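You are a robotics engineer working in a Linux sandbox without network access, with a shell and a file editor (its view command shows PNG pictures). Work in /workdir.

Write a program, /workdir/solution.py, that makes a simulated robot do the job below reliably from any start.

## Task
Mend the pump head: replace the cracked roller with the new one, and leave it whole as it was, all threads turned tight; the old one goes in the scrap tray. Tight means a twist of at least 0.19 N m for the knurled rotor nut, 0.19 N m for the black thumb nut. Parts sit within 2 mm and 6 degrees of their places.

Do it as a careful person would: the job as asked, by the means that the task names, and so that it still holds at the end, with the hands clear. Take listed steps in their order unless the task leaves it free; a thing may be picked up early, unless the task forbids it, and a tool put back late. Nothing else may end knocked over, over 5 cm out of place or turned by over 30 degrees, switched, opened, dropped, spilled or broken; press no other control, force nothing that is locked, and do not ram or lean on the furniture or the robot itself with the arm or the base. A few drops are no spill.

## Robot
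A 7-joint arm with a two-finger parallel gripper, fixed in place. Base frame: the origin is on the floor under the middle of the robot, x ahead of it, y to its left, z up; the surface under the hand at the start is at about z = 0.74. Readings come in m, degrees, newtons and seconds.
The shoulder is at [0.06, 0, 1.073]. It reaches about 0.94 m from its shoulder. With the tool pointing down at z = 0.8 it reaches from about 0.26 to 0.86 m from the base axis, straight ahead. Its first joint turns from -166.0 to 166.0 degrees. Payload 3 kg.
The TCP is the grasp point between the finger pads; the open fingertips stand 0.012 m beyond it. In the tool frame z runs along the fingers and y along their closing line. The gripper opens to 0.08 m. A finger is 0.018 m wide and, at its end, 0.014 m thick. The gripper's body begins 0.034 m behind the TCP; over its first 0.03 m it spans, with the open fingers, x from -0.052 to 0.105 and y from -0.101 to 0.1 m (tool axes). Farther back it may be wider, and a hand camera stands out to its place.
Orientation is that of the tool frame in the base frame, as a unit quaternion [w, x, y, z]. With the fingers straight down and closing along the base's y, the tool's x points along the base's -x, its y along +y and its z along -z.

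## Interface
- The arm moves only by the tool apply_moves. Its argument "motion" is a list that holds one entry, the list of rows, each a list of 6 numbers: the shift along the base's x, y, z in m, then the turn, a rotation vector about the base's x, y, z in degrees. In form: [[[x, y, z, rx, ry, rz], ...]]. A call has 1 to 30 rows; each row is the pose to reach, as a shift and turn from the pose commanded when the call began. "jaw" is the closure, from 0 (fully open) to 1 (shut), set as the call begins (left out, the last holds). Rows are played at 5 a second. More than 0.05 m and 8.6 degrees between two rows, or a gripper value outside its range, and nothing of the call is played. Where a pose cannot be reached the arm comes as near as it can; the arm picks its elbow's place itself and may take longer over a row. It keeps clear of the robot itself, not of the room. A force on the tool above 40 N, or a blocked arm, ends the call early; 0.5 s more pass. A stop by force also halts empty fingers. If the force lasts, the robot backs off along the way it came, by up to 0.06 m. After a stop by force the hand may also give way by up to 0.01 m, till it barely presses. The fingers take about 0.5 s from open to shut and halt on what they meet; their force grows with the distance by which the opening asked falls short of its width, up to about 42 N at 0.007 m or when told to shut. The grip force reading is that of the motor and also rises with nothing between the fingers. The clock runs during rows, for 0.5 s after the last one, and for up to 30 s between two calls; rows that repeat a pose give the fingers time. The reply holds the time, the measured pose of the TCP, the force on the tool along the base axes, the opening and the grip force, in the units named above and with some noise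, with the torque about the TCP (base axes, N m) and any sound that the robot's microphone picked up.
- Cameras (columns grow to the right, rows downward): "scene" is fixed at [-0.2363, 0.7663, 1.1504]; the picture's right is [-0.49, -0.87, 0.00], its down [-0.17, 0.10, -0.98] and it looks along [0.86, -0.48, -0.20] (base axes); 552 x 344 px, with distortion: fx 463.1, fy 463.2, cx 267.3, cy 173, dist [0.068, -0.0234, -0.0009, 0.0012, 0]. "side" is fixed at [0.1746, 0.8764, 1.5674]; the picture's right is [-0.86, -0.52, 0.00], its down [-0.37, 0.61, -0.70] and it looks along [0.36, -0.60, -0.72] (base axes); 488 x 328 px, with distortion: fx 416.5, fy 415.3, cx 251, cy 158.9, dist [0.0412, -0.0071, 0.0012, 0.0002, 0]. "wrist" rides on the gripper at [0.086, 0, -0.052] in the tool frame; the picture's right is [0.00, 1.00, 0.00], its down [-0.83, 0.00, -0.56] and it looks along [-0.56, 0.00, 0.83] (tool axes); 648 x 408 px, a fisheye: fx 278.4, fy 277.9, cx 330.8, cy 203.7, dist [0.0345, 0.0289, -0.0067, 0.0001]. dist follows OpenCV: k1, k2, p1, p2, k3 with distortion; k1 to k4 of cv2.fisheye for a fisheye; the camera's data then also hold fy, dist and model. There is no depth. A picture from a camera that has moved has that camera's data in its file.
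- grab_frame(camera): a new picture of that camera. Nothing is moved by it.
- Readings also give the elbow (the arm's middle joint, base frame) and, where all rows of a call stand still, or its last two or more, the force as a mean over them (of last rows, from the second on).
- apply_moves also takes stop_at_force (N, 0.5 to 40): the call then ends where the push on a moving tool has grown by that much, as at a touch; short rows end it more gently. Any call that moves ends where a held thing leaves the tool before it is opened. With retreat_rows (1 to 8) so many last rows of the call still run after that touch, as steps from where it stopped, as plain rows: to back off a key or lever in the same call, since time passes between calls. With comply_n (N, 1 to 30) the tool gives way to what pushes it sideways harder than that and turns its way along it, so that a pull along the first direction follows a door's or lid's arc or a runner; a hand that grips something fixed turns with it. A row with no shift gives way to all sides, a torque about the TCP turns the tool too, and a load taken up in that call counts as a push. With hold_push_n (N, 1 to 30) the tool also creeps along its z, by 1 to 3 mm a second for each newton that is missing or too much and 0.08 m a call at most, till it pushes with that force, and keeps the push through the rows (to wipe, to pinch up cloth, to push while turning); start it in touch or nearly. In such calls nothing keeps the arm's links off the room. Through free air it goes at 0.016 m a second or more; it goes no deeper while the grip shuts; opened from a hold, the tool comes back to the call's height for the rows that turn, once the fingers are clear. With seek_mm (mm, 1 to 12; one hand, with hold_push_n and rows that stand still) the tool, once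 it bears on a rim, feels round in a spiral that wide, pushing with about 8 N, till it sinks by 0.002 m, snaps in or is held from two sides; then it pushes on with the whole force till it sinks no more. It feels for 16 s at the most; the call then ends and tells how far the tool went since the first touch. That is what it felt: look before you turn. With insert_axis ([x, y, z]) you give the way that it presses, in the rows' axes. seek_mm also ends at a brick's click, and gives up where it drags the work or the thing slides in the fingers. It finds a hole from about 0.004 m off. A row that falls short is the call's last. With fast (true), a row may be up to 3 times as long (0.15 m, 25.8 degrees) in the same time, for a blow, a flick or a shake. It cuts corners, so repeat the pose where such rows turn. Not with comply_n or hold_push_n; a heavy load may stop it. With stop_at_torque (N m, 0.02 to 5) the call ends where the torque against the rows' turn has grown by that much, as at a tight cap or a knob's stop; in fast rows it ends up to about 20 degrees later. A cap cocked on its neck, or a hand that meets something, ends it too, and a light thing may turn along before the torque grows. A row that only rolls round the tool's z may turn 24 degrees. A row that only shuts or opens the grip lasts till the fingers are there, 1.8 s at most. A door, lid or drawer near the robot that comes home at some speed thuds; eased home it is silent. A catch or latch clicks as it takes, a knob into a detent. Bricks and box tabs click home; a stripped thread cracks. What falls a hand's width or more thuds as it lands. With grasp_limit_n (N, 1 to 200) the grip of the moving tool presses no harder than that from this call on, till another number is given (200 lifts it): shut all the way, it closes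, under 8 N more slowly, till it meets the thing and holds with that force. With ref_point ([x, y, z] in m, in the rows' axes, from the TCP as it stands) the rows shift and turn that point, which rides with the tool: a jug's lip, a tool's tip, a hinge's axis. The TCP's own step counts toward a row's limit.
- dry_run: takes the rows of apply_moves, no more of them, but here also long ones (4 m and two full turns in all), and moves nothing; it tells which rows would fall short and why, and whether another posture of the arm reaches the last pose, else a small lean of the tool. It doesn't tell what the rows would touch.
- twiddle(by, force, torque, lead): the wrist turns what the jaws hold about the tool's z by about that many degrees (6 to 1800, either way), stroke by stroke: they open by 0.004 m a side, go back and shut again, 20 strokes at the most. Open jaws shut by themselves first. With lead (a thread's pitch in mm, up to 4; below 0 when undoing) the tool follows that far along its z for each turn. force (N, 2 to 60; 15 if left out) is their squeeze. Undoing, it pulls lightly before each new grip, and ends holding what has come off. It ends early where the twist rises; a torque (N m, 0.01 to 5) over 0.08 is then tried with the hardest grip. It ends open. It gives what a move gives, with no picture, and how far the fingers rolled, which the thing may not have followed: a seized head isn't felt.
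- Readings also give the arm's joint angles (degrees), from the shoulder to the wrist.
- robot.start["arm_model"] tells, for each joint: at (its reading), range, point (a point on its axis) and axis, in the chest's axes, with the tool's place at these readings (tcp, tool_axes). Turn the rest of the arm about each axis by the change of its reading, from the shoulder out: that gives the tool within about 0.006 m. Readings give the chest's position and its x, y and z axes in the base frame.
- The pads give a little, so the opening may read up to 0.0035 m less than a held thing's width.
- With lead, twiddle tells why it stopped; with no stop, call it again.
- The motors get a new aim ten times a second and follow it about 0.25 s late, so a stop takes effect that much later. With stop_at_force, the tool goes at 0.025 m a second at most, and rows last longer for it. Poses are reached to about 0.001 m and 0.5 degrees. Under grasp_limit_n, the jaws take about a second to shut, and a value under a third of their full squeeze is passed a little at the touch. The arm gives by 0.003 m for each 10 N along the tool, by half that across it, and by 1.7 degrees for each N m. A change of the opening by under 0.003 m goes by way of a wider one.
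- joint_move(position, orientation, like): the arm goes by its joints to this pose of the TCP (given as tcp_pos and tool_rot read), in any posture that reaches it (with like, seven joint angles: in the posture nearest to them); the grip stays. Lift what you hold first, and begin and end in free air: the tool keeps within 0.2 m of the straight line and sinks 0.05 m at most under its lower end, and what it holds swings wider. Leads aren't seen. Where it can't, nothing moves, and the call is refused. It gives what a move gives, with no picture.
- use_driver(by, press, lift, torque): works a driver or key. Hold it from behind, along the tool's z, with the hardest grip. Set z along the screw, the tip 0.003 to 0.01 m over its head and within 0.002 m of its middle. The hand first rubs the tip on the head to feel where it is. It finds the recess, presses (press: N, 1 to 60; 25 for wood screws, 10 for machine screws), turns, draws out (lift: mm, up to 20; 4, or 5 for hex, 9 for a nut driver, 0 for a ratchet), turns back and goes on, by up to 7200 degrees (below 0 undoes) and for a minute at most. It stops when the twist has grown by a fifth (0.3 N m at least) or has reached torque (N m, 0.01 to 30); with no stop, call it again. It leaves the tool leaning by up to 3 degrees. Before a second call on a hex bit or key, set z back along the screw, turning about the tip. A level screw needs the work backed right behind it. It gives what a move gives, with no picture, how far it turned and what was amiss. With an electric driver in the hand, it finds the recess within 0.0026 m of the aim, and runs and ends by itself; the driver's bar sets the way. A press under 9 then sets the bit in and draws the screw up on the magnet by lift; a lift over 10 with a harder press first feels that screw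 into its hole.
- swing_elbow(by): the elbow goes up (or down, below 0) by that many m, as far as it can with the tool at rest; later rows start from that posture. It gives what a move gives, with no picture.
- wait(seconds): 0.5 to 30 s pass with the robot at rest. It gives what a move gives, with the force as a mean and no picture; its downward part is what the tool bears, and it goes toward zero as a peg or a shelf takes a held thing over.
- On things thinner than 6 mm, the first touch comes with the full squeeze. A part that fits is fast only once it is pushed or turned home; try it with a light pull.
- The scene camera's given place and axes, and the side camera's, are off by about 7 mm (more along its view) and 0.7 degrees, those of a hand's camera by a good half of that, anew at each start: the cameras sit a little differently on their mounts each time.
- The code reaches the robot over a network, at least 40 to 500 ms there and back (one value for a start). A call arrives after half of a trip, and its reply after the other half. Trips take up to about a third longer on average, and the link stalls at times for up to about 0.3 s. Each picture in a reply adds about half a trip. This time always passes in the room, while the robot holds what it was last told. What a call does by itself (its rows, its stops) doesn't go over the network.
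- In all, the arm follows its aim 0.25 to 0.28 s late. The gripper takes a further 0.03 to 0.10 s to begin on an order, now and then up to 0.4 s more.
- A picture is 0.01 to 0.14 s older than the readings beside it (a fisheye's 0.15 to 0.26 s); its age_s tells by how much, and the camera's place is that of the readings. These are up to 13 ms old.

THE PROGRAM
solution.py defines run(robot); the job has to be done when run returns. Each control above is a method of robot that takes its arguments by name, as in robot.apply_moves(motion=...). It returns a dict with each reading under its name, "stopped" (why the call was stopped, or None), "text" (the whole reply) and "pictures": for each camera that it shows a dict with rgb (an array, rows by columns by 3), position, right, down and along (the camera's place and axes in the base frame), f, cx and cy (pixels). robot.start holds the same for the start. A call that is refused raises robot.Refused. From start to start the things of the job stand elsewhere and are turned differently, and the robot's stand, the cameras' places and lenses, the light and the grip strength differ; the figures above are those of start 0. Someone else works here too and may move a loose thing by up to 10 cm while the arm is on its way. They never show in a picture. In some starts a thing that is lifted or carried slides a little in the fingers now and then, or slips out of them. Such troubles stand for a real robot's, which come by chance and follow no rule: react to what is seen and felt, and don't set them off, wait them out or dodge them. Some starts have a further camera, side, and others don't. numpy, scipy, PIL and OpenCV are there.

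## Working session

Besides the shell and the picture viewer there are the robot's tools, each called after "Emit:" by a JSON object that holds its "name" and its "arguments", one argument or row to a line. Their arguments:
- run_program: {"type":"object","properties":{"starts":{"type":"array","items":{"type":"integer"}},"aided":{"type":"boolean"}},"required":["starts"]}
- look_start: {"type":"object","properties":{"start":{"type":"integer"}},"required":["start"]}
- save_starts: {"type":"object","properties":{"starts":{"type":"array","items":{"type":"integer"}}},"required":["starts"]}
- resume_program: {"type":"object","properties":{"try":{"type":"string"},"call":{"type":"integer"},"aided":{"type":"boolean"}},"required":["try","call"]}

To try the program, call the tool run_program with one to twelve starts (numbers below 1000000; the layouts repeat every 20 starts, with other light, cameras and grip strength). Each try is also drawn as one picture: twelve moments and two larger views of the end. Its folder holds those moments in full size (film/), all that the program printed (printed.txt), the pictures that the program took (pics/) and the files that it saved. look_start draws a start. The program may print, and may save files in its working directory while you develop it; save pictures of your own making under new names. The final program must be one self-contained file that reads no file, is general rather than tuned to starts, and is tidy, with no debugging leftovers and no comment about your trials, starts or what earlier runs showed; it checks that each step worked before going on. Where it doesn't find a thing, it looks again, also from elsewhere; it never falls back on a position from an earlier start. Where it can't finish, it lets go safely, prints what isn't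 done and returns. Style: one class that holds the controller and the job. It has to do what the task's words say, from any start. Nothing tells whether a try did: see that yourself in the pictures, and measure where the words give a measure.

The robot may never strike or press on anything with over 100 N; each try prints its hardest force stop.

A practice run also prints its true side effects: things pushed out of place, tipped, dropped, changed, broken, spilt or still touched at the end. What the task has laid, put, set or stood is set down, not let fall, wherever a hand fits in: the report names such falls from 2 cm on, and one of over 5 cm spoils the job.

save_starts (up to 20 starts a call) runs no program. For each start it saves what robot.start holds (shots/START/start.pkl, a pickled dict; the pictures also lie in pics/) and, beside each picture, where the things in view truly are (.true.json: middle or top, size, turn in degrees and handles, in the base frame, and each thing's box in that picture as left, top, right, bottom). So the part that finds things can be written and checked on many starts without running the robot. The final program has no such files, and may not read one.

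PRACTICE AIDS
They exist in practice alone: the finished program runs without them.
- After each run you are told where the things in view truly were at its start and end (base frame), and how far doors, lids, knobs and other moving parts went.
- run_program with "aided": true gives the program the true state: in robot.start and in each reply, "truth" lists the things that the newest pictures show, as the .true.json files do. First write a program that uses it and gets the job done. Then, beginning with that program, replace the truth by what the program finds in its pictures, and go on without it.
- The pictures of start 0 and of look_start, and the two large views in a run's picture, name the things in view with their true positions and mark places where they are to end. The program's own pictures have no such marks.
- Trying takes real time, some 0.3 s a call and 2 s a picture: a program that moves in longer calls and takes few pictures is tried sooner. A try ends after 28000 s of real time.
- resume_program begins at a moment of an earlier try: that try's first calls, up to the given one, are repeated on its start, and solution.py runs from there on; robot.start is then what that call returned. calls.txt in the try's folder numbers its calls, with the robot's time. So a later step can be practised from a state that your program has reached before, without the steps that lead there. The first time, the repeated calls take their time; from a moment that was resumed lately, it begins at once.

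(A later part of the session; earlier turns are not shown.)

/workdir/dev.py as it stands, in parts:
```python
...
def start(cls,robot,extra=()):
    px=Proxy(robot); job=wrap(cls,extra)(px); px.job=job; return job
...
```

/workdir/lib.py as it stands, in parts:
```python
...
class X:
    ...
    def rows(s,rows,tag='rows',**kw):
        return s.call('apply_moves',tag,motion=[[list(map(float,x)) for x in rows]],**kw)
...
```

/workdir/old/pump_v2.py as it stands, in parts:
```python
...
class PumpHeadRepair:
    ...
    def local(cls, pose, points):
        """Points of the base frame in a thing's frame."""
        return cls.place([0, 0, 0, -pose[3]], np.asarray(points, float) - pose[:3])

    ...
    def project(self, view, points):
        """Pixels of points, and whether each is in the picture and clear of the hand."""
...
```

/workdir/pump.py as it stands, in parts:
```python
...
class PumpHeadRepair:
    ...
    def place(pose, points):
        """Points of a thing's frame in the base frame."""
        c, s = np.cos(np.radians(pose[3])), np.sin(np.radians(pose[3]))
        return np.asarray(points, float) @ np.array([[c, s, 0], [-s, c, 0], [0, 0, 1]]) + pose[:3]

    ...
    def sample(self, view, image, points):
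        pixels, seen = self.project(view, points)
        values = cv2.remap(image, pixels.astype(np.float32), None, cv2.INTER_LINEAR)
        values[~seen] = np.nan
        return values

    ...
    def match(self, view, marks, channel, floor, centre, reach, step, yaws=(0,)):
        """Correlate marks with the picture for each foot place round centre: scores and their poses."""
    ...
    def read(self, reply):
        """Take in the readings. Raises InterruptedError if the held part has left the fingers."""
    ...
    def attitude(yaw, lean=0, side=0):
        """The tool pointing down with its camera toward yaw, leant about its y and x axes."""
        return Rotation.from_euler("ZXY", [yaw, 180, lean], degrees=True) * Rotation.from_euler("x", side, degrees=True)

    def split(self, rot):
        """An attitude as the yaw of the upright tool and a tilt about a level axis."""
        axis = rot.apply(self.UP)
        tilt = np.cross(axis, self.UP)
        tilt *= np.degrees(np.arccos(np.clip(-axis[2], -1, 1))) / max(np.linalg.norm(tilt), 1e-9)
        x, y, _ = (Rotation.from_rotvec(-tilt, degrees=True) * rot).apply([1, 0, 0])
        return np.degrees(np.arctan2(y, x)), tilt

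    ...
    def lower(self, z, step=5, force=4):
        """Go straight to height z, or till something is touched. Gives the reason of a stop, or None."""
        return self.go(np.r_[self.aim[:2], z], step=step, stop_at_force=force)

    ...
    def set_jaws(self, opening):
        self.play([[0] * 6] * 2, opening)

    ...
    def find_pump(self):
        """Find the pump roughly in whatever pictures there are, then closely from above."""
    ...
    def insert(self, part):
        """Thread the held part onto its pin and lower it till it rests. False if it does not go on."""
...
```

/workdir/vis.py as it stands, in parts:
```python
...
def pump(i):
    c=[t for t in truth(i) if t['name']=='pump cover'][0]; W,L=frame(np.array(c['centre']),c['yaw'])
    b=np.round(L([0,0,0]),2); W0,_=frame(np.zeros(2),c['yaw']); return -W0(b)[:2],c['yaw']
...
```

Emit:
{"name": "run_program", "arguments": {
  "starts": [0,1,4,6,7,12,13,15],
  "aided": true
}}

```text
start 0: the program ran to its end; ended at 754 s after 421 calls; force stops 1, the hardest at 54 N; side effects: rp rotor nut on the floor; rp worn was dropped, not set down; picture: runs/017_start0/film.png
truly, at the start (base frame, m): roller middle [0.634, 0.464, 0.831], turned -45.0 degrees; roller middle [0.59, 0.452, 0.831], turned -45.0 degrees; roller middle [0.463, 0.345, 0.753], turned 147.0 degrees; rotor plate middle [0.619, 0.449, 0.853], turned -45.0 degrees; pump cover middle [0.615, 0.445, 0.899], turned -45.0 degrees; nylon spacer middle [0.566, 0.494, 0.897], turned -45.0 degrees; nylon spacer middle [0.664, 0.397, 0.897], turned -45.0 degrees; knurled rotor nut middle [0.615, 0.445, 0.868], turned -45.0 degrees; black thumb nut middle [0.566, 0.494, 0.907], turned -45.0 degrees; black thumb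 nut middle [0.664, 0.397, 0.907], turned -45.0 degrees; cracked roller middle [0.622, 0.42, 0.831], turned -45.0 degrees; scrap top [0.702, 0.193, 0.744], turned -57.0 degrees
truly, at the end (base frame, m): roller middle [0.633, 0.464, 0.831], turned -45.0 degrees; roller middle [0.59, 0.453, 0.831], turned -45.0 degrees; roller middle [0.489, 0.322, 0.751], turned 138.0 degrees; rotor plate middle [0.496, 0.279, 0.748], turned -77.0 degrees; pump cover middle [0.332, 0.426, 0.751], turned -45.0 degrees; nylon spacer middle [0.555, 0.376, 0.744], turned -16.0 degrees; nylon spacer middle [0.551, 0.314, 0.744], turned -177.0 degrees; knurled rotor nut middle [1.072, 0.595, 0.013], turned 57.0 degrees; black thumb nut middle [0.503, 0.377, 0.746], turned -107.0 degrees; black thumb nut middle [0.535, 0.3, 0.746], turned 45.0 degrees; cracked roller middle [0.644, 0.362, 0.825], turned 126.0 degrees; scrap top [0.702, 0.193, 0.744], turned -57.0 degrees; roller pump middle [0.615, 0.446, 0.826], turned -45.0 degrees; scrap tray middle [0.702, 0.193, 0.751], turned -57.0 degrees; spares dish middle [0.46, 0.573, 0.746], turned -39.0 degrees; pump leaflet middle [0.729, 0.608, 0.873], turned -44.0 degrees
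thumb nut       from [ -37. -223.   63.] tilt 10 -> [ -31. -128.    7.] tilt 0 ['heard: thud']
thumb nut       from [  46. -163.  119.] tilt 2 -> [  46. -161.    7.] tilt 0 ['heard: thud']
spacer          from [  0. -96. 201.] tilt 5 -> [  2. -98.   5.] tilt 0 ['heard: thud']
spacer          from [ 119. -112.  201.] tilt 5 -> [  48. -140.    5.] tilt 180 ['heard: thud']
rotor nut       from [-10. -55. 204.] tilt 12 -> [ 215.  430. -726.] tilt 90 ['heard: thud, thud']
rotor plate     from [  36. -214.   67.] tilt 8 -> [  35. -200.    9.] tilt 0 []
cracked roller  from [ 28. -27. 214.] tilt 7 -> [ 80. -38.  86.] tilt 0 []
new roller      from [ -14. -101.  214.] tilt 5 -> [  -1. -177.   12.] tilt 90 ['heard: thud']

start 1: the program ran to its end; ended at 826 s after 414 calls; force stops 0; side effects: none; picture: runs/017_start1/film.png
truly, at the start (base frame, m): roller middle [0.563, 0.393, 0.831], turned -45.0 degrees; roller middle [0.519, 0.381, 0.831], turned -45.0 degrees; roller middle [0.252, 0.548, 0.753], turned -64.0 degrees; rotor plate middle [0.548, 0.378, 0.853], turned -45.0 degrees; pump cover middle [0.544, 0.375, 0.899], turned -45.0 degrees; nylon spacer middle [0.496, 0.424, 0.897], turned -45.0 degrees; nylon spacer middle [0.593, 0.326, 0.897], turned -45.0 degrees; knurled rotor nut middle [0.544, 0.375, 0.868], turned -45.0 degrees; black thumb nut middle [0.496, 0.424, 0.907], turned -45.0 degrees; black thumb nut middle [0.593, 0.326, 0.907], turned -45.0 degrees; cracked roller middle [0.551, 0.35, 0.831], turned -45.0 degrees; scrap top [0.662, 0.183, 0.744], turned -43.0 degrees
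truly, at the end (base frame, m): roller middle [0.563, 0.394, 0.831], turned -45.0 degrees; roller middle [0.519, 0.383, 0.831], turned -47.0 degrees; roller middle [0.446, 0.194, 0.751], turned 144.0 degrees; rotor plate middle [0.411, 0.209, 0.748], turned -90.0 degrees; pump cover middle [0.262, 0.356, 0.751], turned -45.0 degrees; nylon spacer middle [0.472, 0.198, 0.744], turned 15.0 degrees; nylon spacer middle [0.621, 0.257, 0.744], turned -31.0 degrees; knurled rotor nut middle [0.364, 0.067, 0.753], turned -87.0 degrees; black thumb nut middle [0.486, 0.258, 0.746], turned -98.0 degrees; black thumb nut middle [0.431, 0.055, 0.746], turned 116.0 degrees; cracked roller middle [0.462, 0.179, 0.753], turned -137.0 degrees; scrap top [0.662, 0.183, 0.744], turned -43.0 degrees; roller pump middle [0.544, 0.375, 0.826], turned -45.0 degrees; scrap tray middle [0.662, 0.183, 0.751], turned -43.0 degrees; spares dish middle [0.389, 0.502, 0.746], turned -39.0 degrees
thumb nut       from [ -51. -130.  185.] tilt 11 -> [  42. -125.    6.] tilt 0 ['heard: thud']
thumb nut       from [ 60. -61. 202.] tilt 11 -> [ 148. -305.    6.] tilt 0 ['heard: thud']
spacer          from [  85. -213.   62.] tilt 0 -> [  73. -182.    4.] tilt 180 []
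spacer          from [ 84. -36. 201.] tilt 6 -> [138. -28.   4.] tilt 0 []
rotor nut       from [ -4. -20. 204.] tilt 1 -> [  93. -345.   13.] tilt 90 []
rotor plate     from [  36. -219.   67.] tilt 9 -> [  25. -212.    8.] tilt 0 []
cracked roller  from [  92. -194.   75.] tilt 7 -> [  79. -195.   13.] tilt 0 []
new roller      from [  5. -11. 214.] tilt 7 -> [  60. -197.   11.] tilt 90 []

start 4: the program ran to its end; ended at 781 s after 475 calls; force stops 0; side effects: rp worn was dropped, not set down; picture: runs/017_start4/film.png
truly, at the start (base frame, m): roller middle [0.626, -0.22, 0.831], turned -90.0 degrees; roller middle [0.587, -0.197, 0.831], turned -90.0 degrees; roller middle [0.4, -0.188, 0.753], turned -105.0 degrees; rotor plate middle [0.605, -0.22, 0.853], turned -90.0 degrees; pump cover middle [0.6, -0.22, 0.899], turned -90.0 degrees; nylon spacer middle [0.6, -0.151, 0.897], turned -90.0 degrees; nylon spacer middle [0.6, -0.289, 0.897], turned -90.0 degrees; knurled rotor nut middle [0.6, -0.22, 0.868], turned -90.0 degrees; black thumb nut middle [0.6, -0.151, 0.907], turned -90.0 degrees; black thumb nut middle [0.6, -0.289, 0.907], turned -90.0 degrees; cracked roller middle [0.587, -0.242, 0.831], turned -90.0 degrees; scrap top [0.525, -0.46, 0.744], turned -70.0 degrees
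truly, at the end (base frame, m): roller middle [0.625, -0.22, 0.831], turned -90.0 degrees; roller middle [0.586, -0.197, 0.831], turned -90.0 degrees; roller middle [0.401, -0.188, 0.753], turned -105.0 degrees; rotor plate middle [0.457, -0.246, 0.756], turned -43.0 degrees; pump cover middle [0.384, -0.038, 0.751], turned -90.0 degrees; nylon spacer middle [0.533, -0.203, 0.816], turned -90.0 degrees; nylon spacer middle [0.415, -0.373, 0.744], turned -98.0 degrees; knurled rotor nut middle [0.397, -0.185, 0.772], turned -1.0 degrees; black thumb nut middle [0.608, -0.1, 0.746], turned -81.0 degrees; black thumb nut middle [0.452, -0.272, 0.749], turned 116.0 degrees; cracked roller middle [0.546, -0.26, 0.843], turned 180.0 degrees; scrap top [0.525, -0.46, 0.744], turned -70.0 degrees; roller pump middle [0.599, -0.22, 0.826], turned -90.0 degrees; scrap tray middle [0.525, -0.46, 0.751], turned -70.0 degrees; spares dish middle [0.58, -0.02, 0.746], turned -84.0 degrees; pump leaflet middle [0.887, -0.21, 0.873], turned -100.0 degrees
thumb nut       from [-63. -42. 202.] tilt 11 -> [-120.    9.    6.] tilt 180 ['heard: thud']
thumb nut       from [  48. -144.  157.] tilt 5 -> [  47. -145.    6.] tilt 0 ['heard: thud']
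spacer          from [-20. -68. 201.] tilt 6 -> [-18. -66.  76.] tilt 0 ['heard: thud']
spacer          from [ 151. -185.   75.] tilt 3 -> [ 151. -186.    4.] tilt 0 []
rotor nut       from [ -38. -202.   65.] tilt 1 -> [ -38. -202.   32.] tilt 0 []
rotor plate     from [  21. -125.  199.] tilt 4 -> [  24. -142.   16.] tilt 21 ['heard: thud']
cracked roller  from [ 38. -52. 214.] tilt 2 -> [ 39. -54. 103.] tilt 0 ['heard: thud']
Traceback (most recent call last):
  File "solution.py", line 47, in run
    j.pick_up(part); j.rise(); drop(part,(10,-10))
    ~~~~~~~~~^^^^^^
  File "/workdir/dev.py", line 46, in f
    try: r=getattr(cls,name)(self,*a,**k)
           ~~~~~~~~~~~~~~~~~^^^^^^^^^^^^^
  File "/workdir/pump.py", line 915, in pick_up
    part.pose, yaw, lean = self.approach(part, shunned)
                           ~~~~~~~~~~~~~^^^^^^^^^^^^^^^
  File "/workdir/dev.py", line 46, in f
    try: r=getattr(cls,name)(self,*a,**k)
           ~~~~~~~~~~~~~~~~~^^^^^^^^^^^^^
  File "/workdir/pump.py", line 909, in approach
    raise RuntimeError(f"the {part.name} was not found")
RuntimeError: the new roller was not found

start 6: the program ran to its end; ended at 611 s after 392 calls; force stops 1, the hardest at 40 N; side effects: none; picture: runs/017_start6/film.png
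truly, at the start (base frame, m): roller middle [0.634, 0.393, 0.831], turned -45.0 degrees; roller middle [0.59, 0.381, 0.831], turned -45.0 degrees; roller middle [0.497, 0.3, 0.753], turned -145.0 degrees; rotor plate middle [0.619, 0.378, 0.853], turned -45.0 degrees; pump cover middle [0.615, 0.375, 0.899], turned -45.0 degrees; nylon spacer middle [0.566, 0.424, 0.897], turned -45.0 degrees; nylon spacer middle [0.664, 0.326, 0.897], turned -45.0 degrees; knurled rotor nut middle [0.615, 0.375, 0.868], turned -45.0 degrees; black thumb nut middle [0.566, 0.424, 0.907], turned -45.0 degrees; black thumb nut middle [0.664, 0.326, 0.907], turned -45.0 degrees; cracked roller middle [0.622, 0.35, 0.831], turned -45.0 degrees; scrap top [0.709, 0.192, 0.744], turned -59.0 degrees
truly, at the end (base frame, m): roller middle [0.634, 0.393, 0.831], turned -45.0 degrees; roller middle [0.59, 0.382, 0.831], turned -45.0 degrees; roller middle [0.469, 0.31, 0.751], turned -83.0 degrees; rotor plate middle [0.586, 0.342, 0.828], turned 2.0 degrees; pump cover middle [0.333, 0.352, 0.751], turned -45.0 degrees; nylon spacer middle [0.55, 0.32, 0.744], turned -45.0 degrees; nylon spacer middle [0.676, 0.227, 0.748], turned -176.0 degrees; knurled rotor nut middle [0.345, 0.209, 0.746], turned 25.0 degrees; black thumb nut middle [0.525, 0.367, 0.818], turned -113.0 degrees; black thumb nut middle [0.353, 0.28, 0.751], turned 14.0 degrees; cracked roller middle [0.622, 0.35, 0.831], turned -45.0 degrees; scrap top [0.709, 0.192, 0.744], turned -59.0 degrees; roller pump middle [0.615, 0.375, 0.826], turned -45.0 degrees; spares dish middle [0.46, 0.502, 0.746], turned -39.0 degrees; scrap tray middle [0.709, 0.192, 0.751], turned -59.0 degrees; pump leaflet middle [0.751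, 0.611, 0.873], turned -52.0 degrees
thumb nut       from [ -38. -221.   63.] tilt 7 -> [-59. -70.  79.] tilt 0 []
thumb nut       from [ 65. -27. 202.] tilt 8 -> [ 65. -37. 160.] tilt 0 []
spacer          from [ -7. -86. 201.] tilt 5 -> [ -8. -85.   5.] tilt 0 ['heard: thud']
spacer          from [100. -71. 201.] tilt 12 -> [147. -62.   9.] tilt 180 ['heard: thud']
rotor nut       from [ -45. -238.   65.] tilt 9 -> [ -75. -308.    7.] tilt 0 []
rotor plate     from [  8. -48. 206.] tilt 4 -> [  2. -44.  90.] tilt 16 ['heard: thud']
new roller      from [ -2. -46. 214.] tilt 6 -> [ -58. -149.   12.] tilt 90 ['heard: thud, thud']

start 7: the program ran to its end; ended at 792 s after 416 calls; force stops 0; side effects: rp worn was dropped, not set down; picture: runs/017_start7/film.png
truly, at the start (base frame, m): roller middle [0.563, 0.464, 0.831], turned -45.0 degrees; roller middle [0.519, 0.452, 0.831], turned -45.0 degrees; roller middle [0.274, 0.603, 0.753], turned 174.0 degrees; rotor plate middle [0.548, 0.449, 0.853], turned -45.0 degrees; pump cover middle [0.544, 0.445, 0.899], turned -45.0 degrees; nylon spacer middle [0.496, 0.494, 0.897], turned -45.0 degrees; nylon spacer middle [0.593, 0.397, 0.897], turned -45.0 degrees; knurled rotor nut middle [0.544, 0.445, 0.868], turned -45.0 degrees; black thumb nut middle [0.496, 0.494, 0.907], turned -45.0 degrees; black thumb nut middle [0.593, 0.397, 0.907], turned -45.0 degrees; cracked roller middle [0.551, 0.42, 0.831], turned -45.0 degrees; scrap top [0.716, 0.289, 0.744], turned -74.0 degrees
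truly, at the end (base frame, m): roller middle [0.562, 0.461, 0.831], turned -46.0 degrees; roller middle [0.519, 0.451, 0.831], turned -46.0 degrees; roller middle [0.316, 0.531, 0.751], turned 14.0 degrees; rotor plate middle [0.446, 0.345, 0.748], turned -99.0 degrees; pump cover middle [0.261, 0.429, 0.751], turned -46.0 degrees; nylon spacer middle [0.51, 0.352, 0.747], turned 30.0 degrees; nylon spacer middle [0.548, 0.275, 0.744], turned -48.0 degrees; knurled rotor nut middle [0.301, 0.393, 0.751], turned -22.0 degrees; black thumb nut middle [0.397, 0.312, 0.746], turned -156.0 degrees; black thumb nut middle [0.489, 0.32, 0.746], turned 33.0 degrees; cracked roller middle [0.378, 0.145, 0.751], turned -142.0 degrees; scrap top [0.716, 0.289, 0.744], turned -74.0 degrees; spares dish middle [0.389, 0.573, 0.746], turned -39.0 degrees; roller pump middle [0.544, 0.443, 0.826], turned -46.0 degrees; hose barb middle [0.335, 0.795, 0.759], turned 135.0 degrees; spring washer middle [0.297, 0.833, 0.755], turned 135.0 degrees
thumb nut       from [-56. -94. 202.] tilt 4 -> [  -9. -199.    6.] tilt 180 ['heard: thud']
thumb nut       from [  50. -132.  182.] tilt 5 -> [  50. -128.    6.] tilt 0 ['heard: thud']
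spacer          from [ -3. -91. 201.] tilt 8 -> [ 42. -88.   7.] tilt 90 ['heard: thud']
spacer          from [ 124. -125.  196.] tilt 9 -> [ 124. -114.    4.] tilt 0 ['heard: thud']
rotor nut       from [ -29. -154.  141.] tilt 10 -> [-132. -210.   11.] tilt 180 ['heard: thud']
rotor plate     from [  5. -24. 206.] tilt 8 -> [   3. -139.    8.] tilt 0 ['heard: thud']
cracked roller  from [ 50. -83. 214.] tilt 7 -> [ 100. -327.   11.] tilt 90 ['heard: thud']
new roller      from [-34. -20. 214.] tilt 6 -> [-221. -104.   11.] tilt 90 []

start 12: the program ran to its end; ended at 531 s after 321 calls; force stops 0; side effects: none; picture: runs/017_start12/film.png
truly, at the start (base frame, m): roller middle [0.598, 0.358, 0.831], turned -45.0 degrees; roller middle [0.555, 0.346, 0.831], turned -45.0 degrees; roller middle [0.464, 0.278, 0.753], turned 40.0 degrees; rotor plate middle [0.584, 0.343, 0.853], turned -45.0 degrees; pump cover middle [0.58, 0.339, 0.899], turned -45.0 degrees; nylon spacer middle [0.531, 0.388, 0.897], turned -45.0 degrees; nylon spacer middle [0.629, 0.291, 0.897], turned -45.0 degrees; knurled rotor nut middle [0.58, 0.339, 0.868], turned -45.0 degrees; black thumb nut middle [0.531, 0.388, 0.907], turned -45.0 degrees; black thumb nut middle [0.629, 0.291, 0.907], turned -45.0 degrees; cracked roller middle [0.587, 0.314, 0.831], turned -45.0 degrees; scrap top [0.683, 0.166, 0.744], turned -154.0 degrees
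truly, at the end (base frame, m): roller middle [0.598, 0.357, 0.831], turned -45.0 degrees; roller middle [0.555, 0.346, 0.831], turned -45.0 degrees; roller middle [0.464, 0.278, 0.753], turned 40.0 degrees; rotor plate middle [0.584, 0.343, 0.853], turned -45.0 degrees; pump cover middle [0.58, 0.34, 0.899], turned -45.0 degrees; nylon spacer middle [0.483, 0.306, 0.744], turned 169.0 degrees; nylon spacer middle [0.637, 0.161, 0.751], turned 150.0 degrees; knurled rotor nut middle [0.58, 0.339, 0.868], turned -45.0 degrees; black thumb nut middle [0.511, 0.366, 0.899], turned 149.0 degrees; black thumb nut middle [0.579, 0.315, 0.899], turned 13.0 degrees; cracked roller middle [0.587, 0.314, 0.831], turned -45.0 degrees; scrap top [0.683, 0.166, 0.744], turned -154.0 degrees; roller pump middle [0.58, 0.339, 0.826], turned -45.0 degrees; scrap tray middle [0.683, 0.166, 0.751], turned -154.0 degrees; spares dish middle [0.424, 0.467, 0.746], turned -39.0 degrees; pump leaflet middle [0.813, 0.537, 0.873], turned -48.0 degrees
thumb nut       from [-65. -29. 202.] tilt 4 -> [-68. -30. 160.] tilt 0 []
thumb nut       from [ 62. -48. 202.] tilt 9 -> [ 16. -19. 160.] tilt 180 []
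spacer          from [  23. -127.  191.] tilt 7 -> [-45. -92.   5.] tilt 0 ['heard: thud']
spacer          from [ 94. -57. 201.] tilt 7 -> [166. -85.  12.] tilt 90 ['heard: thud, thud']
Traceback (most recent call last):
  File "solution.py", line 43, in run
    if part is j.cover: j.remove(part); continue
                        ~~~~~~~~^^^^^^
  File "/workdir/dev.py", line 46, in f
    try: r=getattr(cls,name)(self,*a,**k)
           ~~~~~~~~~~~~~~~~~^^^^^^^^^^^^^
  File "/workdir/pump.py", line 943, in remove
    raise RuntimeError(f"the {part.name} could not be taken off")
RuntimeError: the cover could not be taken off

start 13: the program ran to its end; ended at 662 s after 420 calls; force stops 0; side effects: none; picture: runs/017_start13/film.png
truly, at the start (base frame, m): roller middle [0.634, 0.322, 0.831], turned -45.0 degrees; roller middle [0.59, 0.311, 0.831], turned -45.0 degrees; roller middle [0.41, 0.313, 0.753], turned 2.0 degrees; rotor plate middle [0.619, 0.308, 0.853], turned -45.0 degrees; pump cover middle [0.615, 0.304, 0.899], turned -45.0 degrees; nylon spacer middle [0.566, 0.353, 0.897], turned -45.0 degrees; nylon spacer middle [0.664, 0.255, 0.897], turned -45.0 degrees; knurled rotor nut middle [0.615, 0.304, 0.868], turned -45.0 degrees; black thumb nut middle [0.566, 0.353, 0.907], turned -45.0 degrees; black thumb nut middle [0.664, 0.255, 0.907], turned -45.0 degrees; cracked roller middle [0.622, 0.279, 0.831], turned -45.0 degrees; scrap top [0.663, 0.071, 0.744], turned -20.0 degrees
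truly, at the end (base frame, m): roller middle [0.633, 0.321, 0.831], turned -45.0 degrees; roller middle [0.589, 0.309, 0.831], turned -45.0 degrees; roller middle [0.456, 0.166, 0.753], turned -19.0 degrees; rotor plate middle [0.499, 0.125, 0.748], turned -1.0 degrees; pump cover middle [0.307, 0.26, 0.751], turned -45.0 degrees; nylon spacer middle [0.25, 0.255, 0.749], turned -45.0 degrees; nylon spacer middle [0.557, 0.119, 0.744], turned -61.0 degrees; knurled rotor nut middle [0.508, 0.059, 0.746], turned -22.0 degrees; black thumb nut middle [0.402, 0.289, 0.746], turned 3.0 degrees; black thumb nut middle [0.535, 0.127, 0.746], turned 147.0 degrees; cracked roller middle [0.535, 0.09, 0.753], turned -123.0 degrees; scrap top [0.663, 0.071, 0.744], turned -20.0 degrees; roller pump middle [0.615, 0.303, 0.826], turned -45.0 degrees; scrap tray middle [0.663, 0.071, 0.751], turned -20.0 degrees; spares dish middle [0.46, 0.431, 0.746], turned -39.0 degrees
thumb nut       from [ -55. -101.  202.] tilt 6 -> [-140. -161.    6.] tilt 180 ['heard: thud']
thumb nut       from [  36. -231.   63.] tilt 7 -> [  69. -181.    6.] tilt 180 []
spacer          from [-37. -44. 201.] tilt 3 -> [-37. -44. 157.] tilt 0 []
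spacer          from [ 139. -159.  127.] tilt 3 -> [  91. -170.    4.] tilt 0 []
rotor nut       from [ -27. -142.  164.] tilt 9 -> [  99. -247.    6.] tilt 180 ['heard: thud']
rotor plate     from [  36. -216.   67.] tilt 7 -> [  46. -207.    8.] tilt 0 []
cracked roller  from [ 100. -214.   75.] tilt 8 -> [  96. -205.   13.] tilt 0 []
new roller      from [ -1. -19. 214.] tilt 7 -> [ -13. -208.   13.] tilt 180 ['heard: thud']

start 15: the program ran to its end; ended at 135 s after 82 calls; force stops 0; side effects: rp cover is still touched; rp nut is still touched; picture: runs/017_start15/film.png
truly, at the start (base frame, m): roller middle [0.669, 0.429, 0.831], turned -45.0 degrees; roller middle [0.625, 0.417, 0.831], turned -45.0 degrees; roller middle [0.434, 0.44, 0.753], turned 13.0 degrees; rotor plate middle [0.654, 0.414, 0.853], turned -45.0 degrees; pump cover middle [0.651, 0.41, 0.899], turned -45.0 degrees; nylon spacer middle [0.602, 0.459, 0.897], turned -45.0 degrees; nylon spacer middle [0.699, 0.361, 0.897], turned -45.0 degrees; knurled rotor nut middle [0.651, 0.41, 0.868], turned -45.0 degrees; black thumb nut middle [0.602, 0.459, 0.907], turned -45.0 degrees; black thumb nut middle [0.699, 0.361, 0.907], turned -45.0 degrees; cracked roller middle [0.657, 0.385, 0.831], turned -45.0 degrees; scrap top [0.766, 0.26, 0.744], turned -72.0 degrees
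truly, at the end (base frame, m): roller middle [0.668, 0.428, 0.832], turned -45.0 degrees; roller middle [0.624, 0.416, 0.832], turned -45.0 degrees; roller middle [0.434, 0.44, 0.753], turned 13.0 degrees; rotor plate middle [0.653, 0.413, 0.854], turned -45.0 degrees; pump cover middle [0.649, 0.409, 0.9], turned -45.0 degrees; nylon spacer middle [0.6, 0.458, 0.898], turned -45.0 degrees; knurled rotor nut middle [0.649, 0.409, 0.869], turned -45.0 degrees; black thumb nut middle [0.549, 0.397, 0.896], turned -138.0 degrees; black thumb nut middle [0.698, 0.36, 0.908], turned -45.0 degrees; cracked roller middle [0.656, 0.384, 0.832], turned -45.0 degrees; scrap top [0.766, 0.26, 0.744], turned -72.0 degrees; roller pump middle [0.65, 0.409, 0.827], turned -45.0 degrees; spares dish middle [0.495, 0.537, 0.746], turned -39.0 degrees; pump leaflet middle [0.744, 0.604, 0.873], turned -48.0 degrees; scrap tray middle [0.766, 0.26, 0.751], turned -72.0 degrees; hose barb middle [0.441, 0.759, 0.759], turned 135.0 degrees
Traceback (most recent call last):
  File "solution.py", line 48, in run
    elif j.take_off(part): drop(part,(part.spot[0],-240))
                           ~~~~^^^^^^^^^^^^^^^^^^^^^^^^^^
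  File "solution.py", line 18, in drop
    j.go(j.place(j.pump,p),j.attitude(j.pump[3]-90,lean,side),step=22)
    ~~~~^^^^^^^^^^^^^^^^^^^^^^^^^^^^^^^^^^^^^^^^^^^^^^^^^^^^^^^^^^^^^^
  File "/workdir/pump.py", line 389, in go
    stop = self.play(rows, **options)
  File "/workdir/pump.py", line 343, in play
    self.read(self.robot.apply_moves(motion=[(rows * [1e-3, 1e-3, 1e-3, 1, 1, 1]).tolist()], **options))
              ~~~~~~~~~~~~~~~~~~~~~~^^^^^^^^^^^^^^^^^^^^^^^^^^^^^^^^^^^^^^^^^^^^^^^^^^^^^^^^^^^^^^^^^^^
  File "/workdir/dev.py", line 18, in call
    r=getattr(s.rb,name)(**kw); s.n+=1; s.t=r.get('time_s',s.t); j=s.job
Refused: row 1 steps farther than a row can; nothing moved
```

```bash
cd /workdir && python3 - <<'PY'
import re,glob
for f in sorted(glob.glob('runs/01[1-5]_start*/log.txt')):
    L=open(f).read().split('\n'); out=[]; last=None
    for i,l in enumerate(L):
        if '< put_down' in l:
            t=[k for k in L[max(i-4,0):i] if 'TOUCH' in k]
            nm=[re.search(r'> (?:remove|install) (.*)',k)[1] for k in L[:i] if re.search(r'> (remove|install) ',k)][-1]
            if t:
                z=float(re.search(r'\[\s*\S+\s+\S+\s+(\S+?)\s*\] j7',t[-1])[1]); out.append(f'{nm.split()[0][:2]}{nm.split()[-1][:1]}:{z:.0f}')
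    s=sum('left the tool' in l for l in L)
    if len(out)>2: print(f[5:17],' '.join(out),'SLIP' if s else '')
PY
grep -h 'T inhand' runs/013_*/log.txt | awk '{$1="";$2="";print}' | sed -E 's/ +/ /g' | python3 -c "
import sys,re,numpy as np
for l in sys.stdin:
    a=[np.array([float(x) for x in m.split()]) for m in re.findall(r'\[([^\]]*)\]',l)]
    t=int(re.search(r'tilt (\d+)',l)[1])
    if (abs(a[0]-a[1]).max()>2.2 and 'plate' not in l) or t>4 or abs(a[0]-a[1])[2]>2.2: print(l.strip())
"
```

```text
012_start0/l thn:13 thn:13 sps:14 sps:13 coc:19 ron:14 
012_start3/l thn:12 thn:12 sps:14 sps:12 coc:19 ron:14 rop:20 crr:32 
012_start7/l thn:13 sps:15 sps:13 coc:20 ron:15 rop:20 crr:31 
013_start20/ thn:13 thn:13 sps:14 sps:13 coc:18 ron:14 rop:21 crr:32 rop:20 coc:20 
013_start22/ thn:13 thn:13 sps:13 sps:14 coc:19 ron:14 rop:20 crr:32 
013_start25/ thn:14 thn:14 sps:14 coc:19 ron:13 rop:20 crr:33 SLIP
013_start28/ thn:12 thn:14 sps:13 sps:14 coc:20 ron:14 rop:20 crr:32 ner:32 
013_start29/ thn:13 thn:16 sps:13 sps:14 coc:19 ron:13 rop:20 crr:32 ner:30 
013_start30/ thn:13 thn:13 sps:13 sps:15 coc:19 ron:14 rop:20 crr:33 ner:30 
013_start31/ thn:13 thn:13 sps:13 sps:13 coc:20 ron:13 rop:19 crr:32 ner:30 
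013_start34/ thn:13 sps:13 sps:13 coc:20 ron:14 rop:20 crr:32 
013_start36/ thn:14 thn:13 sps:13 sps:14 coc:21 SLIP
013_start37/ thn:13 sps:13 sps:14 coc:18 ron:15 rop:20 SLIP
013_start38/ thn:13 sps:13 sps:14 coc:20 ron:14 rop:20 crr:32 ner:32 
013_start39/ thn:14 thn:13 sps:14 sps:14 coc:20 ron:14 rop:20 crr:32 ner:30 
014_start35/ thn:15 thn:14 sps:18 sps:15 coc:19 ron:15 rop:20 crr:33 coc:22 
015_start21/ thn:15 thn:16 sps:15 sps:15 coc:20 ron:16 rop:20 crr:32 
015_start36/ thn:15 thn:16 sps:14 sps:14 coc:20 ron:14 rop:20 crr:31 
T inhand rotor plate true [-3.1 3.6 25.7] believed [ 2. 0. 19.8] tilt 8 twist -30.1
T inhand new roller true [-10. -0.6 34. ] believed [-15.8 -0. 26.2] tilt 30 twist 44.0
T inhand new roller true [ 4. 0.7 32.4] believed [ 7.6 0. 28.5] tilt 15 twist 134.2
T inhand new roller true [ 4.1 -0.2 31.8] believed [ 7.6 0. 27.8] tilt 15 twist -63.1
T inhand new roller true [ 4.3 0. 31.8] believed [ 7.6 -0. 28.6] tilt 15 twist -78.4
T inhand new roller true [-8.9 0.1 32.8] believed [-16.1 -0. 26.7] tilt 30 twist 72.3
T inhand new roller true [ 4.6 0.1 32.6] believed [ 8.8 -0. 28. ] tilt 15 twist 123.1
```

```bash
cd /workdir && cp old/pump_v2.py solution.py && cat > dr.py <<'PY'
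"""Offline access to the recorded drops."""
import glob,pickle,cv2,numpy as np,pump,off
def load():
    out=[]
    for f in sorted(glob.glob('/workdir/runs/*/drops.pkl')):
        for d in pickle.load(open(f,'rb')):
            d['run']=f.split('/')[-2]; out.append(d)
    return out
def full(v):
    v=dict(v); v['rgb']=v['rgb'].astype(np.float32); v['log']=np.log(v['rgb']+12); return v
def job(d):
    st=pickle.load(open('/workdir/shots/0/start.pkl','rb'))
    class R: start=st; Refused=Exception
    j=pump.PumpHeadRepair(R); j.pump=d['pump']; j.mount=d['mount']; return j,[p for p in j.parts if p.name==d['part']][0]
PY
python3 - <<'PY'
import dr,cv2,numpy as np
D=dr.load(); tiles=[]
for i,d in enumerate(D):
    if d['truth'] is None: continue
    j,p=dr.job(d); c=1000*np.array(d['truth']['centre']); q=j.local(j.pump,c)
    if q[2]<0: continue
    v=dr.full(d['views'][-1]); px,_=j.project(v,c[None]); x,y=px[0]
    t=cv2.getRectSubPix(d['views'][-1]['rgb'],(56,56),(float(x),float(y))); t=cv2.resize(t,None,fx=2.6,fy=2.6,interpolation=cv2.INTER_CUBIC)[:,:,::-1].copy()
    cv2.putText(t,f"{i} t{d['truth']['tilt']} z{q[2]:.0f}",(2,12),0,0.45,(0,255,255),1); tiles.append((d['part'],t))
tiles=[t for _,t in sorted(tiles,key=lambda a:a[0])]
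while len(tiles)%10: tiles.append(0*tiles[0])
cv2.imwrite('tmp/m.png',np.vstack([np.hstack(tiles[k:k+10]) for k in range(0,len(tiles),10)]))
PY
```

```text
(no output)
```

View /workdir/tmp/m.png

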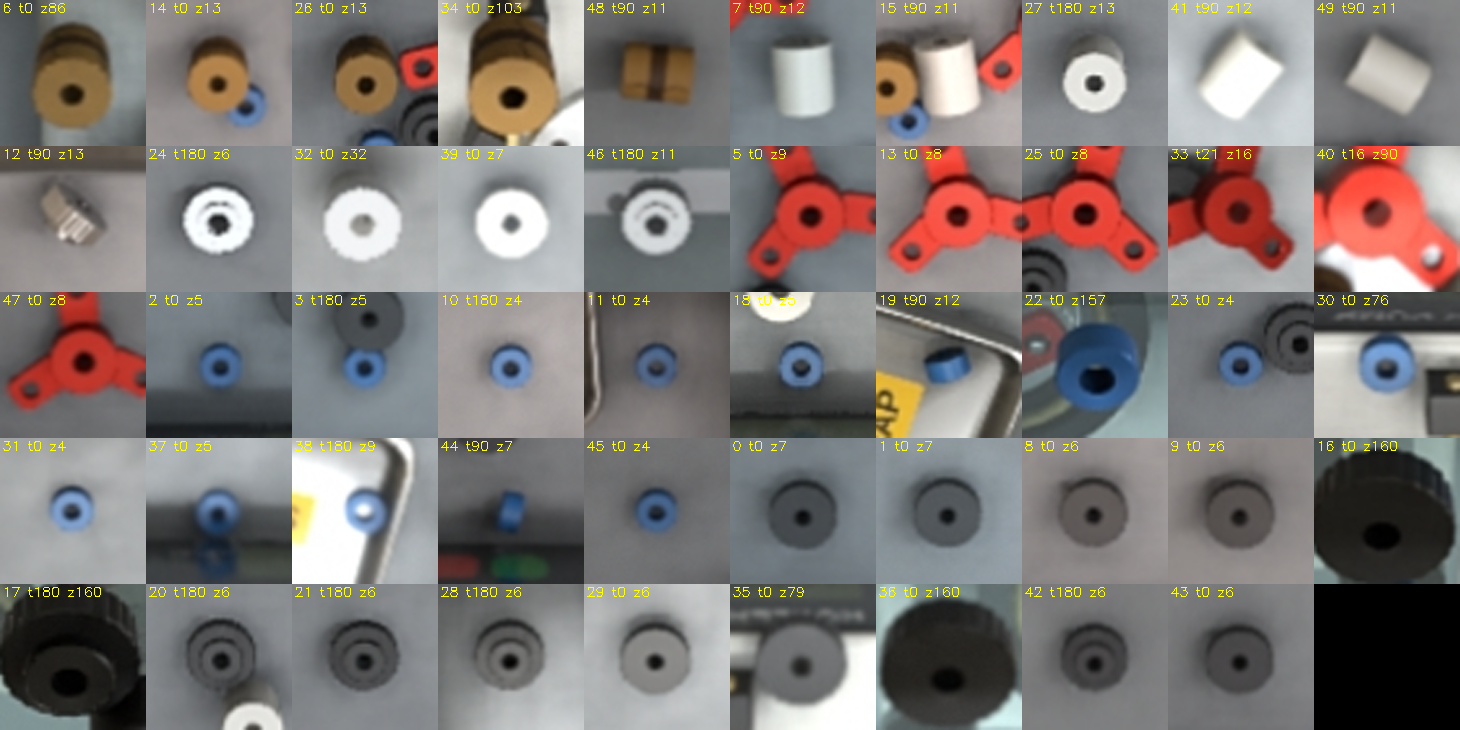

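```bash
cd /workdir && cat > tmp/e1.py <<'PY'
import sys; sys.path.insert(0,'/workdir')
import dr,cv2,numpy as np
D=dr.load()
for i,d in sorted(enumerate(D),key=lambda a:a[1]['part']):
    if d['truth'] is None: continue
    j,p=dr.job(d); c=1000*np.array(d['truth']['centre']); q=j.local(j.pump,c)
    if q[2]<0 or q[2]>30 or p.period: continue
    out=[]
    for k in (1,-1):
        v=dr.full(d['views'][k]); s,poses=j.match(v,p.marks,p.channel,p.floor,[*c[:2],j.pump[2]],8,1.5)
        pose=poses[np.unravel_index(s.argmax(),s.shape)]; f,qq=j.fit([v],p.outline,pose,(0,1),(4,3,2)); out.append(f'score {s.max():.2f} q {qq:.2f} err {f[:2]-c[:2]}')
    print(i,d['part'],d['truth']['tilt'],q,*out)
PY
python3 tmp/e1.py
```

```text
14 cracked roller 0 [  79.  -195.    13.4] score 0.37 q 0.88 err [ 1.1 -0.6] score 0.44 q 0.88 err [0.1 0. ]
26 cracked roller 0 [  96.2 -205.5   13.5] score 0.38 q 0.68 err [0.1 0.3] score 0.37 q 0.95 err [-0.1  0.5]
48 cracked roller 90 [ 100.3 -326.7   11.5] score 0.00 q 0.00 err [-7.5 -7.5] score 0.59 q 0.30 err [-0.1 -3.3]
7 new roller 90 [  -0.9 -176.6   11.5] score 0.38 q 0.34 err [0.8 0.5] score 0.38 q 0.34 err [0.5 2. ]
15 new roller 90 [  59.9 -197.2   11.4] score 0.35 q 0.34 err [-0.3 -2.4] score 0.33 q 0.36 err [1.2 2.7]
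27 new roller 180 [ -13.4 -208.5   13.5] score 0.91 q 1.00 err [-0.1 -0.2] score 0.96 q 0.92 err [-0.  -0.2]
41 new roller 90 [ -58.  -149.2   11.8] score 0.39 q 0.25 err [-3.   2.5] score 0.39 q 0.30 err [-5.3 -3.9]
49 new roller 90 [-221.  -104.    11.5] score 0.39 q 0.47 err [ 1.1 -0.3] score 0.37 q 0.30 err [-4.1  0.1]
12 rotor nut 90 [  92.8 -344.8   13.4] score 0.00 q 0.00 err [-7.5 -7.5] score 0.47 q 0.41 err [-5.  -0.7]
24 rotor nut 180 [  99.2 -247.1    6.5] score 0.80 q 0.73 err [-0.1 -0.2] score 0.96 q 0.88 err [-0.1 -0.1]
39 rotor nut 0 [ -74.6 -308.2    6.8] score 0.00 q 0.00 err [-7.5 -7.5] score 0.94 q 0.73 err [0.6 0.9]
46 rotor nut 180 [-131.9 -210.5   11.5] score 0.96 q 1.00 err [-0.7  2. ] score 0.97 q 0.98 err [1.6 1.4]
2 spacer 0 [  2.2 -98.1   4.5] score 0.82 q 1.00 err [0.5 1.1] score 0.87 q 1.00 err [-0.   1.2]
3 spacer 180 [  48.4 -139.6    4.5] score 0.84 q 1.00 err [1.2 0.3] score 0.87 q 0.80 err [0.7 0.8]
10 spacer 180 [  73.2 -182.3    4.4] score 0.88 q 1.00 err [0.3 0.1] score 0.87 q 1.00 err [0.7 0.9]
11 spacer 0 [137.8 -28.4   4.4] score 0.88 q 0.97 err [1.6 0.2] score 0.86 q 1.00 err [0.6 0.6]
18 spacer 0 [-45.3 -91.8   4.5] score 0.81 q 1.00 err [0.5 0.3] score 0.84 q 1.00 err [1.  0.1]
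19 spacer 90 [166.2 -85.5  11.5] score 0.80 q 0.65 err [ 6.  -0.2] score 0.84 q 0.50 err [1.  0.1]
23 spacer 0 [  90.8 -170.     4.5] score 0.89 q 1.00 err [ 0.3 -0.3] score 0.87 q 1.00 err [0.3 0.2]
31 spacer 0 [ 150.5 -185.8    4.4] score 0.90 q 1.00 err [ 0.5 -2. ] score 0.82 q 0.97 err [ 0.  -0.2]
37 spacer 0 [ -7.7 -84.9   4.8] score 0.74 q 1.00 err [1.2 0.7] score 0.76 q 0.97 err [0.9 0.5]
38 spacer 180 [147.2 -61.9   8.8] score 0.87 q 0.82 err [ 4.4 -0.1] score 0.81 q 0.93 err [1.4 2. ]
44 spacer 90 [ 42.4 -88.1   7.5] score 0.75 q 0.40 err [1.6 1. ] score 0.75 q 0.42 err [1.4 0.7]
45 spacer 0 [ 124.3 -114.     4.5] score 0.89 q 1.00 err [ 0.8 -0. ] score 0.89 q 1.00 err [0.3 0.5]
0 thumb nut 0 [ -30.9 -127.7    6.5] score 0.81 q 1.00 err [0.4 0.1] score 0.82 q 1.00 err [0.5 0.6]
1 thumb nut 0 [  46.3 -160.7    6.5] score 0.83 q 1.00 err [ 0.2 -0.4] score 0.81 q 1.00 err [ 0.4 -0.5]
8 thumb nut 0 [  41.9 -124.7    6.4] score 0.79 q 1.00 err [ 0.  -1.1] score 0.77 q 0.93 err [ 0.2 -0.5]
9 thumb nut 0 [ 148.4 -305.5    6.4] score 0.00 q 0.00 err [-7.5 -7.5] score 0.78 q 0.97 err [0.7 0. ]
20 thumb nut 180 [-139.6 -161.3    6.5] score 0.72 q 0.88 err [-0.  -0.8] score 0.72 q 0.85 err [-1.7 -0.4]
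21 thumb nut 180 [  69.  -181.5    6.5] score 0.90 q 1.00 err [-1. -0.] score 0.83 q 1.00 err [-0.8 -1.1]
28 thumb nut 180 [-120.     8.9    6.4] score 0.89 q 0.85 err [-3.7 -0.7] score 0.65 q 0.93 err [-1.6 -0.6]
29 thumb nut 0 [  46.9 -144.9    6.4] score 0.72 q 0.97 err [-0.6 -0.7] score 0.66 q 0.47 err [-0.3 -0.6]
42 thumb nut 180 [  -9.5 -198.6    6.5] score 0.87 q 1.00 err [0.5 0.1] score 0.85 q 1.00 err [-0.3 -0.6]
43 thumb nut 0 [  50.3 -127.6    6.5] score 0.82 q 1.00 err [ 0.6 -0.1] score 0.80 q 0.93 err [ 0.6 -0.3]
```

```bash
cd /workdir && cat > solution.py <<'PY'
import sys; sys.path.insert(0,'/workdir')
import numpy as np, traceback, dev, pump
def run(robot):
    j=dev.start(pump.PumpHeadRepair,robot); px=j.robot
    try:
        j.find_pump()
        p=j.place(j.pump,[100,-250,0])
        for opening in (26,):
          j.set_jaws(opening)
          for lean in (0,35,45,50,55,60,-20,-25,-30,-35):
            rot=j.attitude(j.pump[3]+180,lean)
            j.go(p+110*j.UP,rot)
            j.go(p+55*j.UP,step=4.5,stop_at_force=3) or j.lower(p[2]+5,step=1.5,force=3)
            print(lean,j.local(j.pump,j.tcp).round(1),'tilt',np.linalg.norm(j.split(j.rot)[1]).round(1),j.reply['moment'],j.reply['joint angles'],bool(j.reply['stopped']))
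            j.go(p+110*j.UP,step=15)
        print(robot.dry_run(motion=[[[0,0,0.01,0,0,0],[-0.3,-0.2,0.0,0,0,0]]]))
        print(robot.dry_run(motion=[[[0,0,0.01,0,0,0]]]))
    except Exception: traceback.print_exc()
PY
```

```text
(no output)
```

Emit:
{"name": "run_program", "arguments": {
  "starts": [7],
  "aided": true
}}

```text
start 7: the program ran to its end; ended at 195 s after 77 calls; force stops 0; side effects: none; picture: runs/018_start7/film.png
truly, at the start (base frame, m): roller middle [0.563, 0.464, 0.831], turned -45.0 degrees; roller middle [0.519, 0.452, 0.831], turned -45.0 degrees; roller middle [0.274, 0.603, 0.753], turned 174.0 degrees; rotor plate middle [0.548, 0.449, 0.853], turned -45.0 degrees; pump cover middle [0.544, 0.445, 0.899], turned -45.0 degrees; nylon spacer middle [0.496, 0.494, 0.897], turned -45.0 degrees; nylon spacer middle [0.593, 0.397, 0.897], turned -45.0 degrees; knurled rotor nut middle [0.544, 0.445, 0.868], turned -45.0 degrees; black thumb nut middle [0.496, 0.494, 0.907], turned -45.0 degrees; black thumb nut middle [0.593, 0.397, 0.907], turned -45.0 degrees; cracked roller middle [0.551, 0.42, 0.831], turned -45.0 degrees; scrap top [0.716, 0.289, 0.744], turned -74.0 degrees
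truly, at the end (base frame, m): roller middle [0.563, 0.464, 0.831], turned -45.0 degrees; roller middle [0.519, 0.452, 0.831], turned -45.0 degrees; roller middle [0.274, 0.603, 0.753], turned 174.0 degrees; rotor plate middle [0.548, 0.449, 0.853], turned -45.0 degrees; pump cover middle [0.544, 0.445, 0.899], turned -45.0 degrees; nylon spacer middle [0.496, 0.494, 0.897], turned -45.0 degrees; knurled rotor nut middle [0.544, 0.445, 0.868], turned -45.0 degrees; black thumb nut middle [0.496, 0.494, 0.907], turned -45.0 degrees; black thumb nut middle [0.593, 0.397, 0.907], turned -45.0 degrees; cracked roller middle [0.551, 0.42, 0.831], turned -45.0 degrees; scrap top [0.716, 0.289, 0.744], turned -74.0 degrees; roller pump middle [0.544, 0.445, 0.826], turned -45.0 degrees; scrap tray middle [0.716, 0.289, 0.751], turned -74.0 degrees; spares dish middle [0.389, 0.573, 0.746], turned -39.0 degrees
}, {'name': 'scrap tray', 'centre': [0.716, 0.289, 0.751], 'size': [0.12, 0.09, 0.022], 'yaw': -74.0, 'tilt': 0, 'foot_top_z': [0.74, 0.762]}, {'name': 'spares dish', 'centre': [0.389, 0.573, 0.746], 'size': [0.09, 0.09, 0.012], 'yaw': -39.0, 'tilt': 0, 'foot_top_z': [0.74, 0.752]}], 'pictures': {}}
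{'stopped': None, 'text': 'every row is in reach', 'every row is in reach': '', 'truth': [{'name': 'roller', 'centre': [0.563, 0.464, 0.831], 'size': [0.022, 0.022, 0.026], 'yaw': -45.0, 'tilt': 0, 'foot_top_z': [0.818, 0.844]}, {'name': 'roller', 'centre': [0.519, 0.452, 0.831], 'size': [0.022, 0.022, 0.026], 'yaw': -45.0, 'tilt': 0, 'foot_top_z': [0.818, 0.844]}, {'name': 'roller', 'centre': [0.274, 0.603, 0.753], 'size': [0.022, 0.022, 0.026], 'yaw': 174.0, 'tilt': 0, 'foot_top_z': [0.74, 0.766]}, {'name': 'rotor plate', 'centre': [0.548, 0.449, 0.853], 'size': [0.066, 0.057, 0.017], 'yaw': -45.0, 'tilt': 0, 'foot_top_z': [0.844, 0.861]}, {'name': 'pump cover', 'centre': [0.544, 0.445, 0.899], 'size': [0.166, 0.11, 0.022], 'yaw': -45.0, 'tilt': 0, 'foot_top_z': [0.888, 0.91]}, {'name': 'nylon spacer', 'centre': [0.496, 0.494, 0.897], 'size': [0.016, 0.016, 0.008], 'yaw': -45.0, 'tilt': 0, 'foot_top_z': [0.893, 0.901]}, {'name': 'nylon spacer', 'centre': [0.593, 0.397, 0.897], 'size': [0.016, 0.016, 0.008], 'yaw': -45.0, 'tilt': 0, 'foot_top_z': [0.893, 0.901]}, {'name': 'knurled rotor nut', 'centre': [0.544, 0.445, 0.868], 'size': [0.026, 0.026, 0.013], 'yaw': -45.0, 'tilt': 0, 'foot_top_z': [0.861, 0.874]}, {'name': 'black thumb nut', 'centre': [0.496, 0.494, 0.907], 'size': [0.026, 0.026, 0.013], 'yaw': -45.0, 'tilt': 0, 'foot_top_z': [0.901, 0.914]}, {'name': 'black thumb nut', 'centre': [0.593, 0.397, 0.907], 'size': [0.026, 0.026, 0.013], 'yaw': -45.0, 'tilt': 0, 'foot_top_z': [0.901, 0.914]}, {'name': 'cracked roller', 'centre': [0.551, 0.42, 0.831], 'size': [0.022, 0.022, 0.026], 'yaw': -45.0, 'tilt': 0, 'foot_top_z': [0.818, 0.844]}, {'name': 'scrap', 'top': [0.716, 0.289, 0.744], 'size': [0.114, 0.084], 'yaw': -74.0}, {'name': 'roller pump', 'centre': [0.544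, 0.445, 0.826], 'size': [0.18, 0.15, 0.172], 'yaw': -45.0, 'tilt': 0, 'foot_top_z': [0.74, 0.912]}, {'name': 'scrap tray', 'centre': [0.716, 0.289, 0.751], 'size': [0.12, 0.09, 0.022], 'yaw': -74.0, 'tilt': 0, 'foot_top_z': [0.74, 0.762]}, {'name': 'spares dish', 'centre': [0.389, 0.573, 0.746], 'size': [0.09, 0.09, 0.012], 'yaw': -39.0, 'tilt': 0, 'foot_top_z': [0.74, 0.752]}], 'pictures': {}}
```

```bash
cd /workdir && cat > tmp/e2.py <<'PY'
import sys; sys.path.insert(0,'/workdir')
import dr,cv2,numpy as np
from scipy import ndimage
D=dr.load(); rows=[]
def change(j,old,new,h):
    grid=j.grid(j.pump+[0,0,h,0],65,1.5)
    a,b=[j.sample(v,cv2.GaussianBlur(v['log'],(0,0),0.8),grid) for v in (old,new)]
    b=b-np.nanmedian(b-a,axis=(0,1))
    lo,hi=ndimage.minimum_filter(a,(3,3,1)),ndimage.maximum_filter(a,(3,3,1))
    return np.nan_to_num(np.maximum(np.maximum(b-hi,lo-b),0).max(2)),grid,b
for i,d in enumerate(D):
    if d['truth'] is None: continue
    j,p=dr.job(d); c=1000*np.array(d['truth']['centre']); q=j.local(j.pump,c)
    if q[2]<60: continue
    old=[dr.full(v) for v in d['before']]; new=[dr.full(v) for v in d['views'][:2]]
    r=[change(j,o,n,q[2]) for o,n in zip(old,new)]
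    g=lambda x:np.dstack([np.clip(x*600,0,255)]*3)
    rows.append(np.hstack([np.nan_to_num(np.exp(r[0][2])-12),g(r[0][0]),np.nan_to_num(np.exp(r[1][2])-12),g(r[1][0])]).clip(0,255))
    print(i,d['part'],q)
while len(rows)%2: rows.append(0*rows[0])
m=np.vstack([np.hstack(rows[k:k+2]) for k in range(0,len(rows),2)])
cv2.imwrite('tmp/m.png',cv2.resize(m[:,:,::-1].astype(np.uint8),None,fx=1.4,fy=1.4))
PY
python3 tmp/e2.py
```

```text
6 cracked roller [ 79.7 -38.3  85.5]
16 thumb nut [-68.5 -30.3 159.5]
17 thumb nut [ 16.2 -18.7 159.5]
22 spacer [-37.4 -43.7 157.5]
30 spacer [-18.1 -65.8  76.4]
34 cracked roller [ 39.  -53.5 103.4]
35 thumb nut [-59.3 -70.   78.8]
36 thumb nut [ 64.5 -37.  159.8]
40 rotor plate [  2.3 -43.9  89.8]
```

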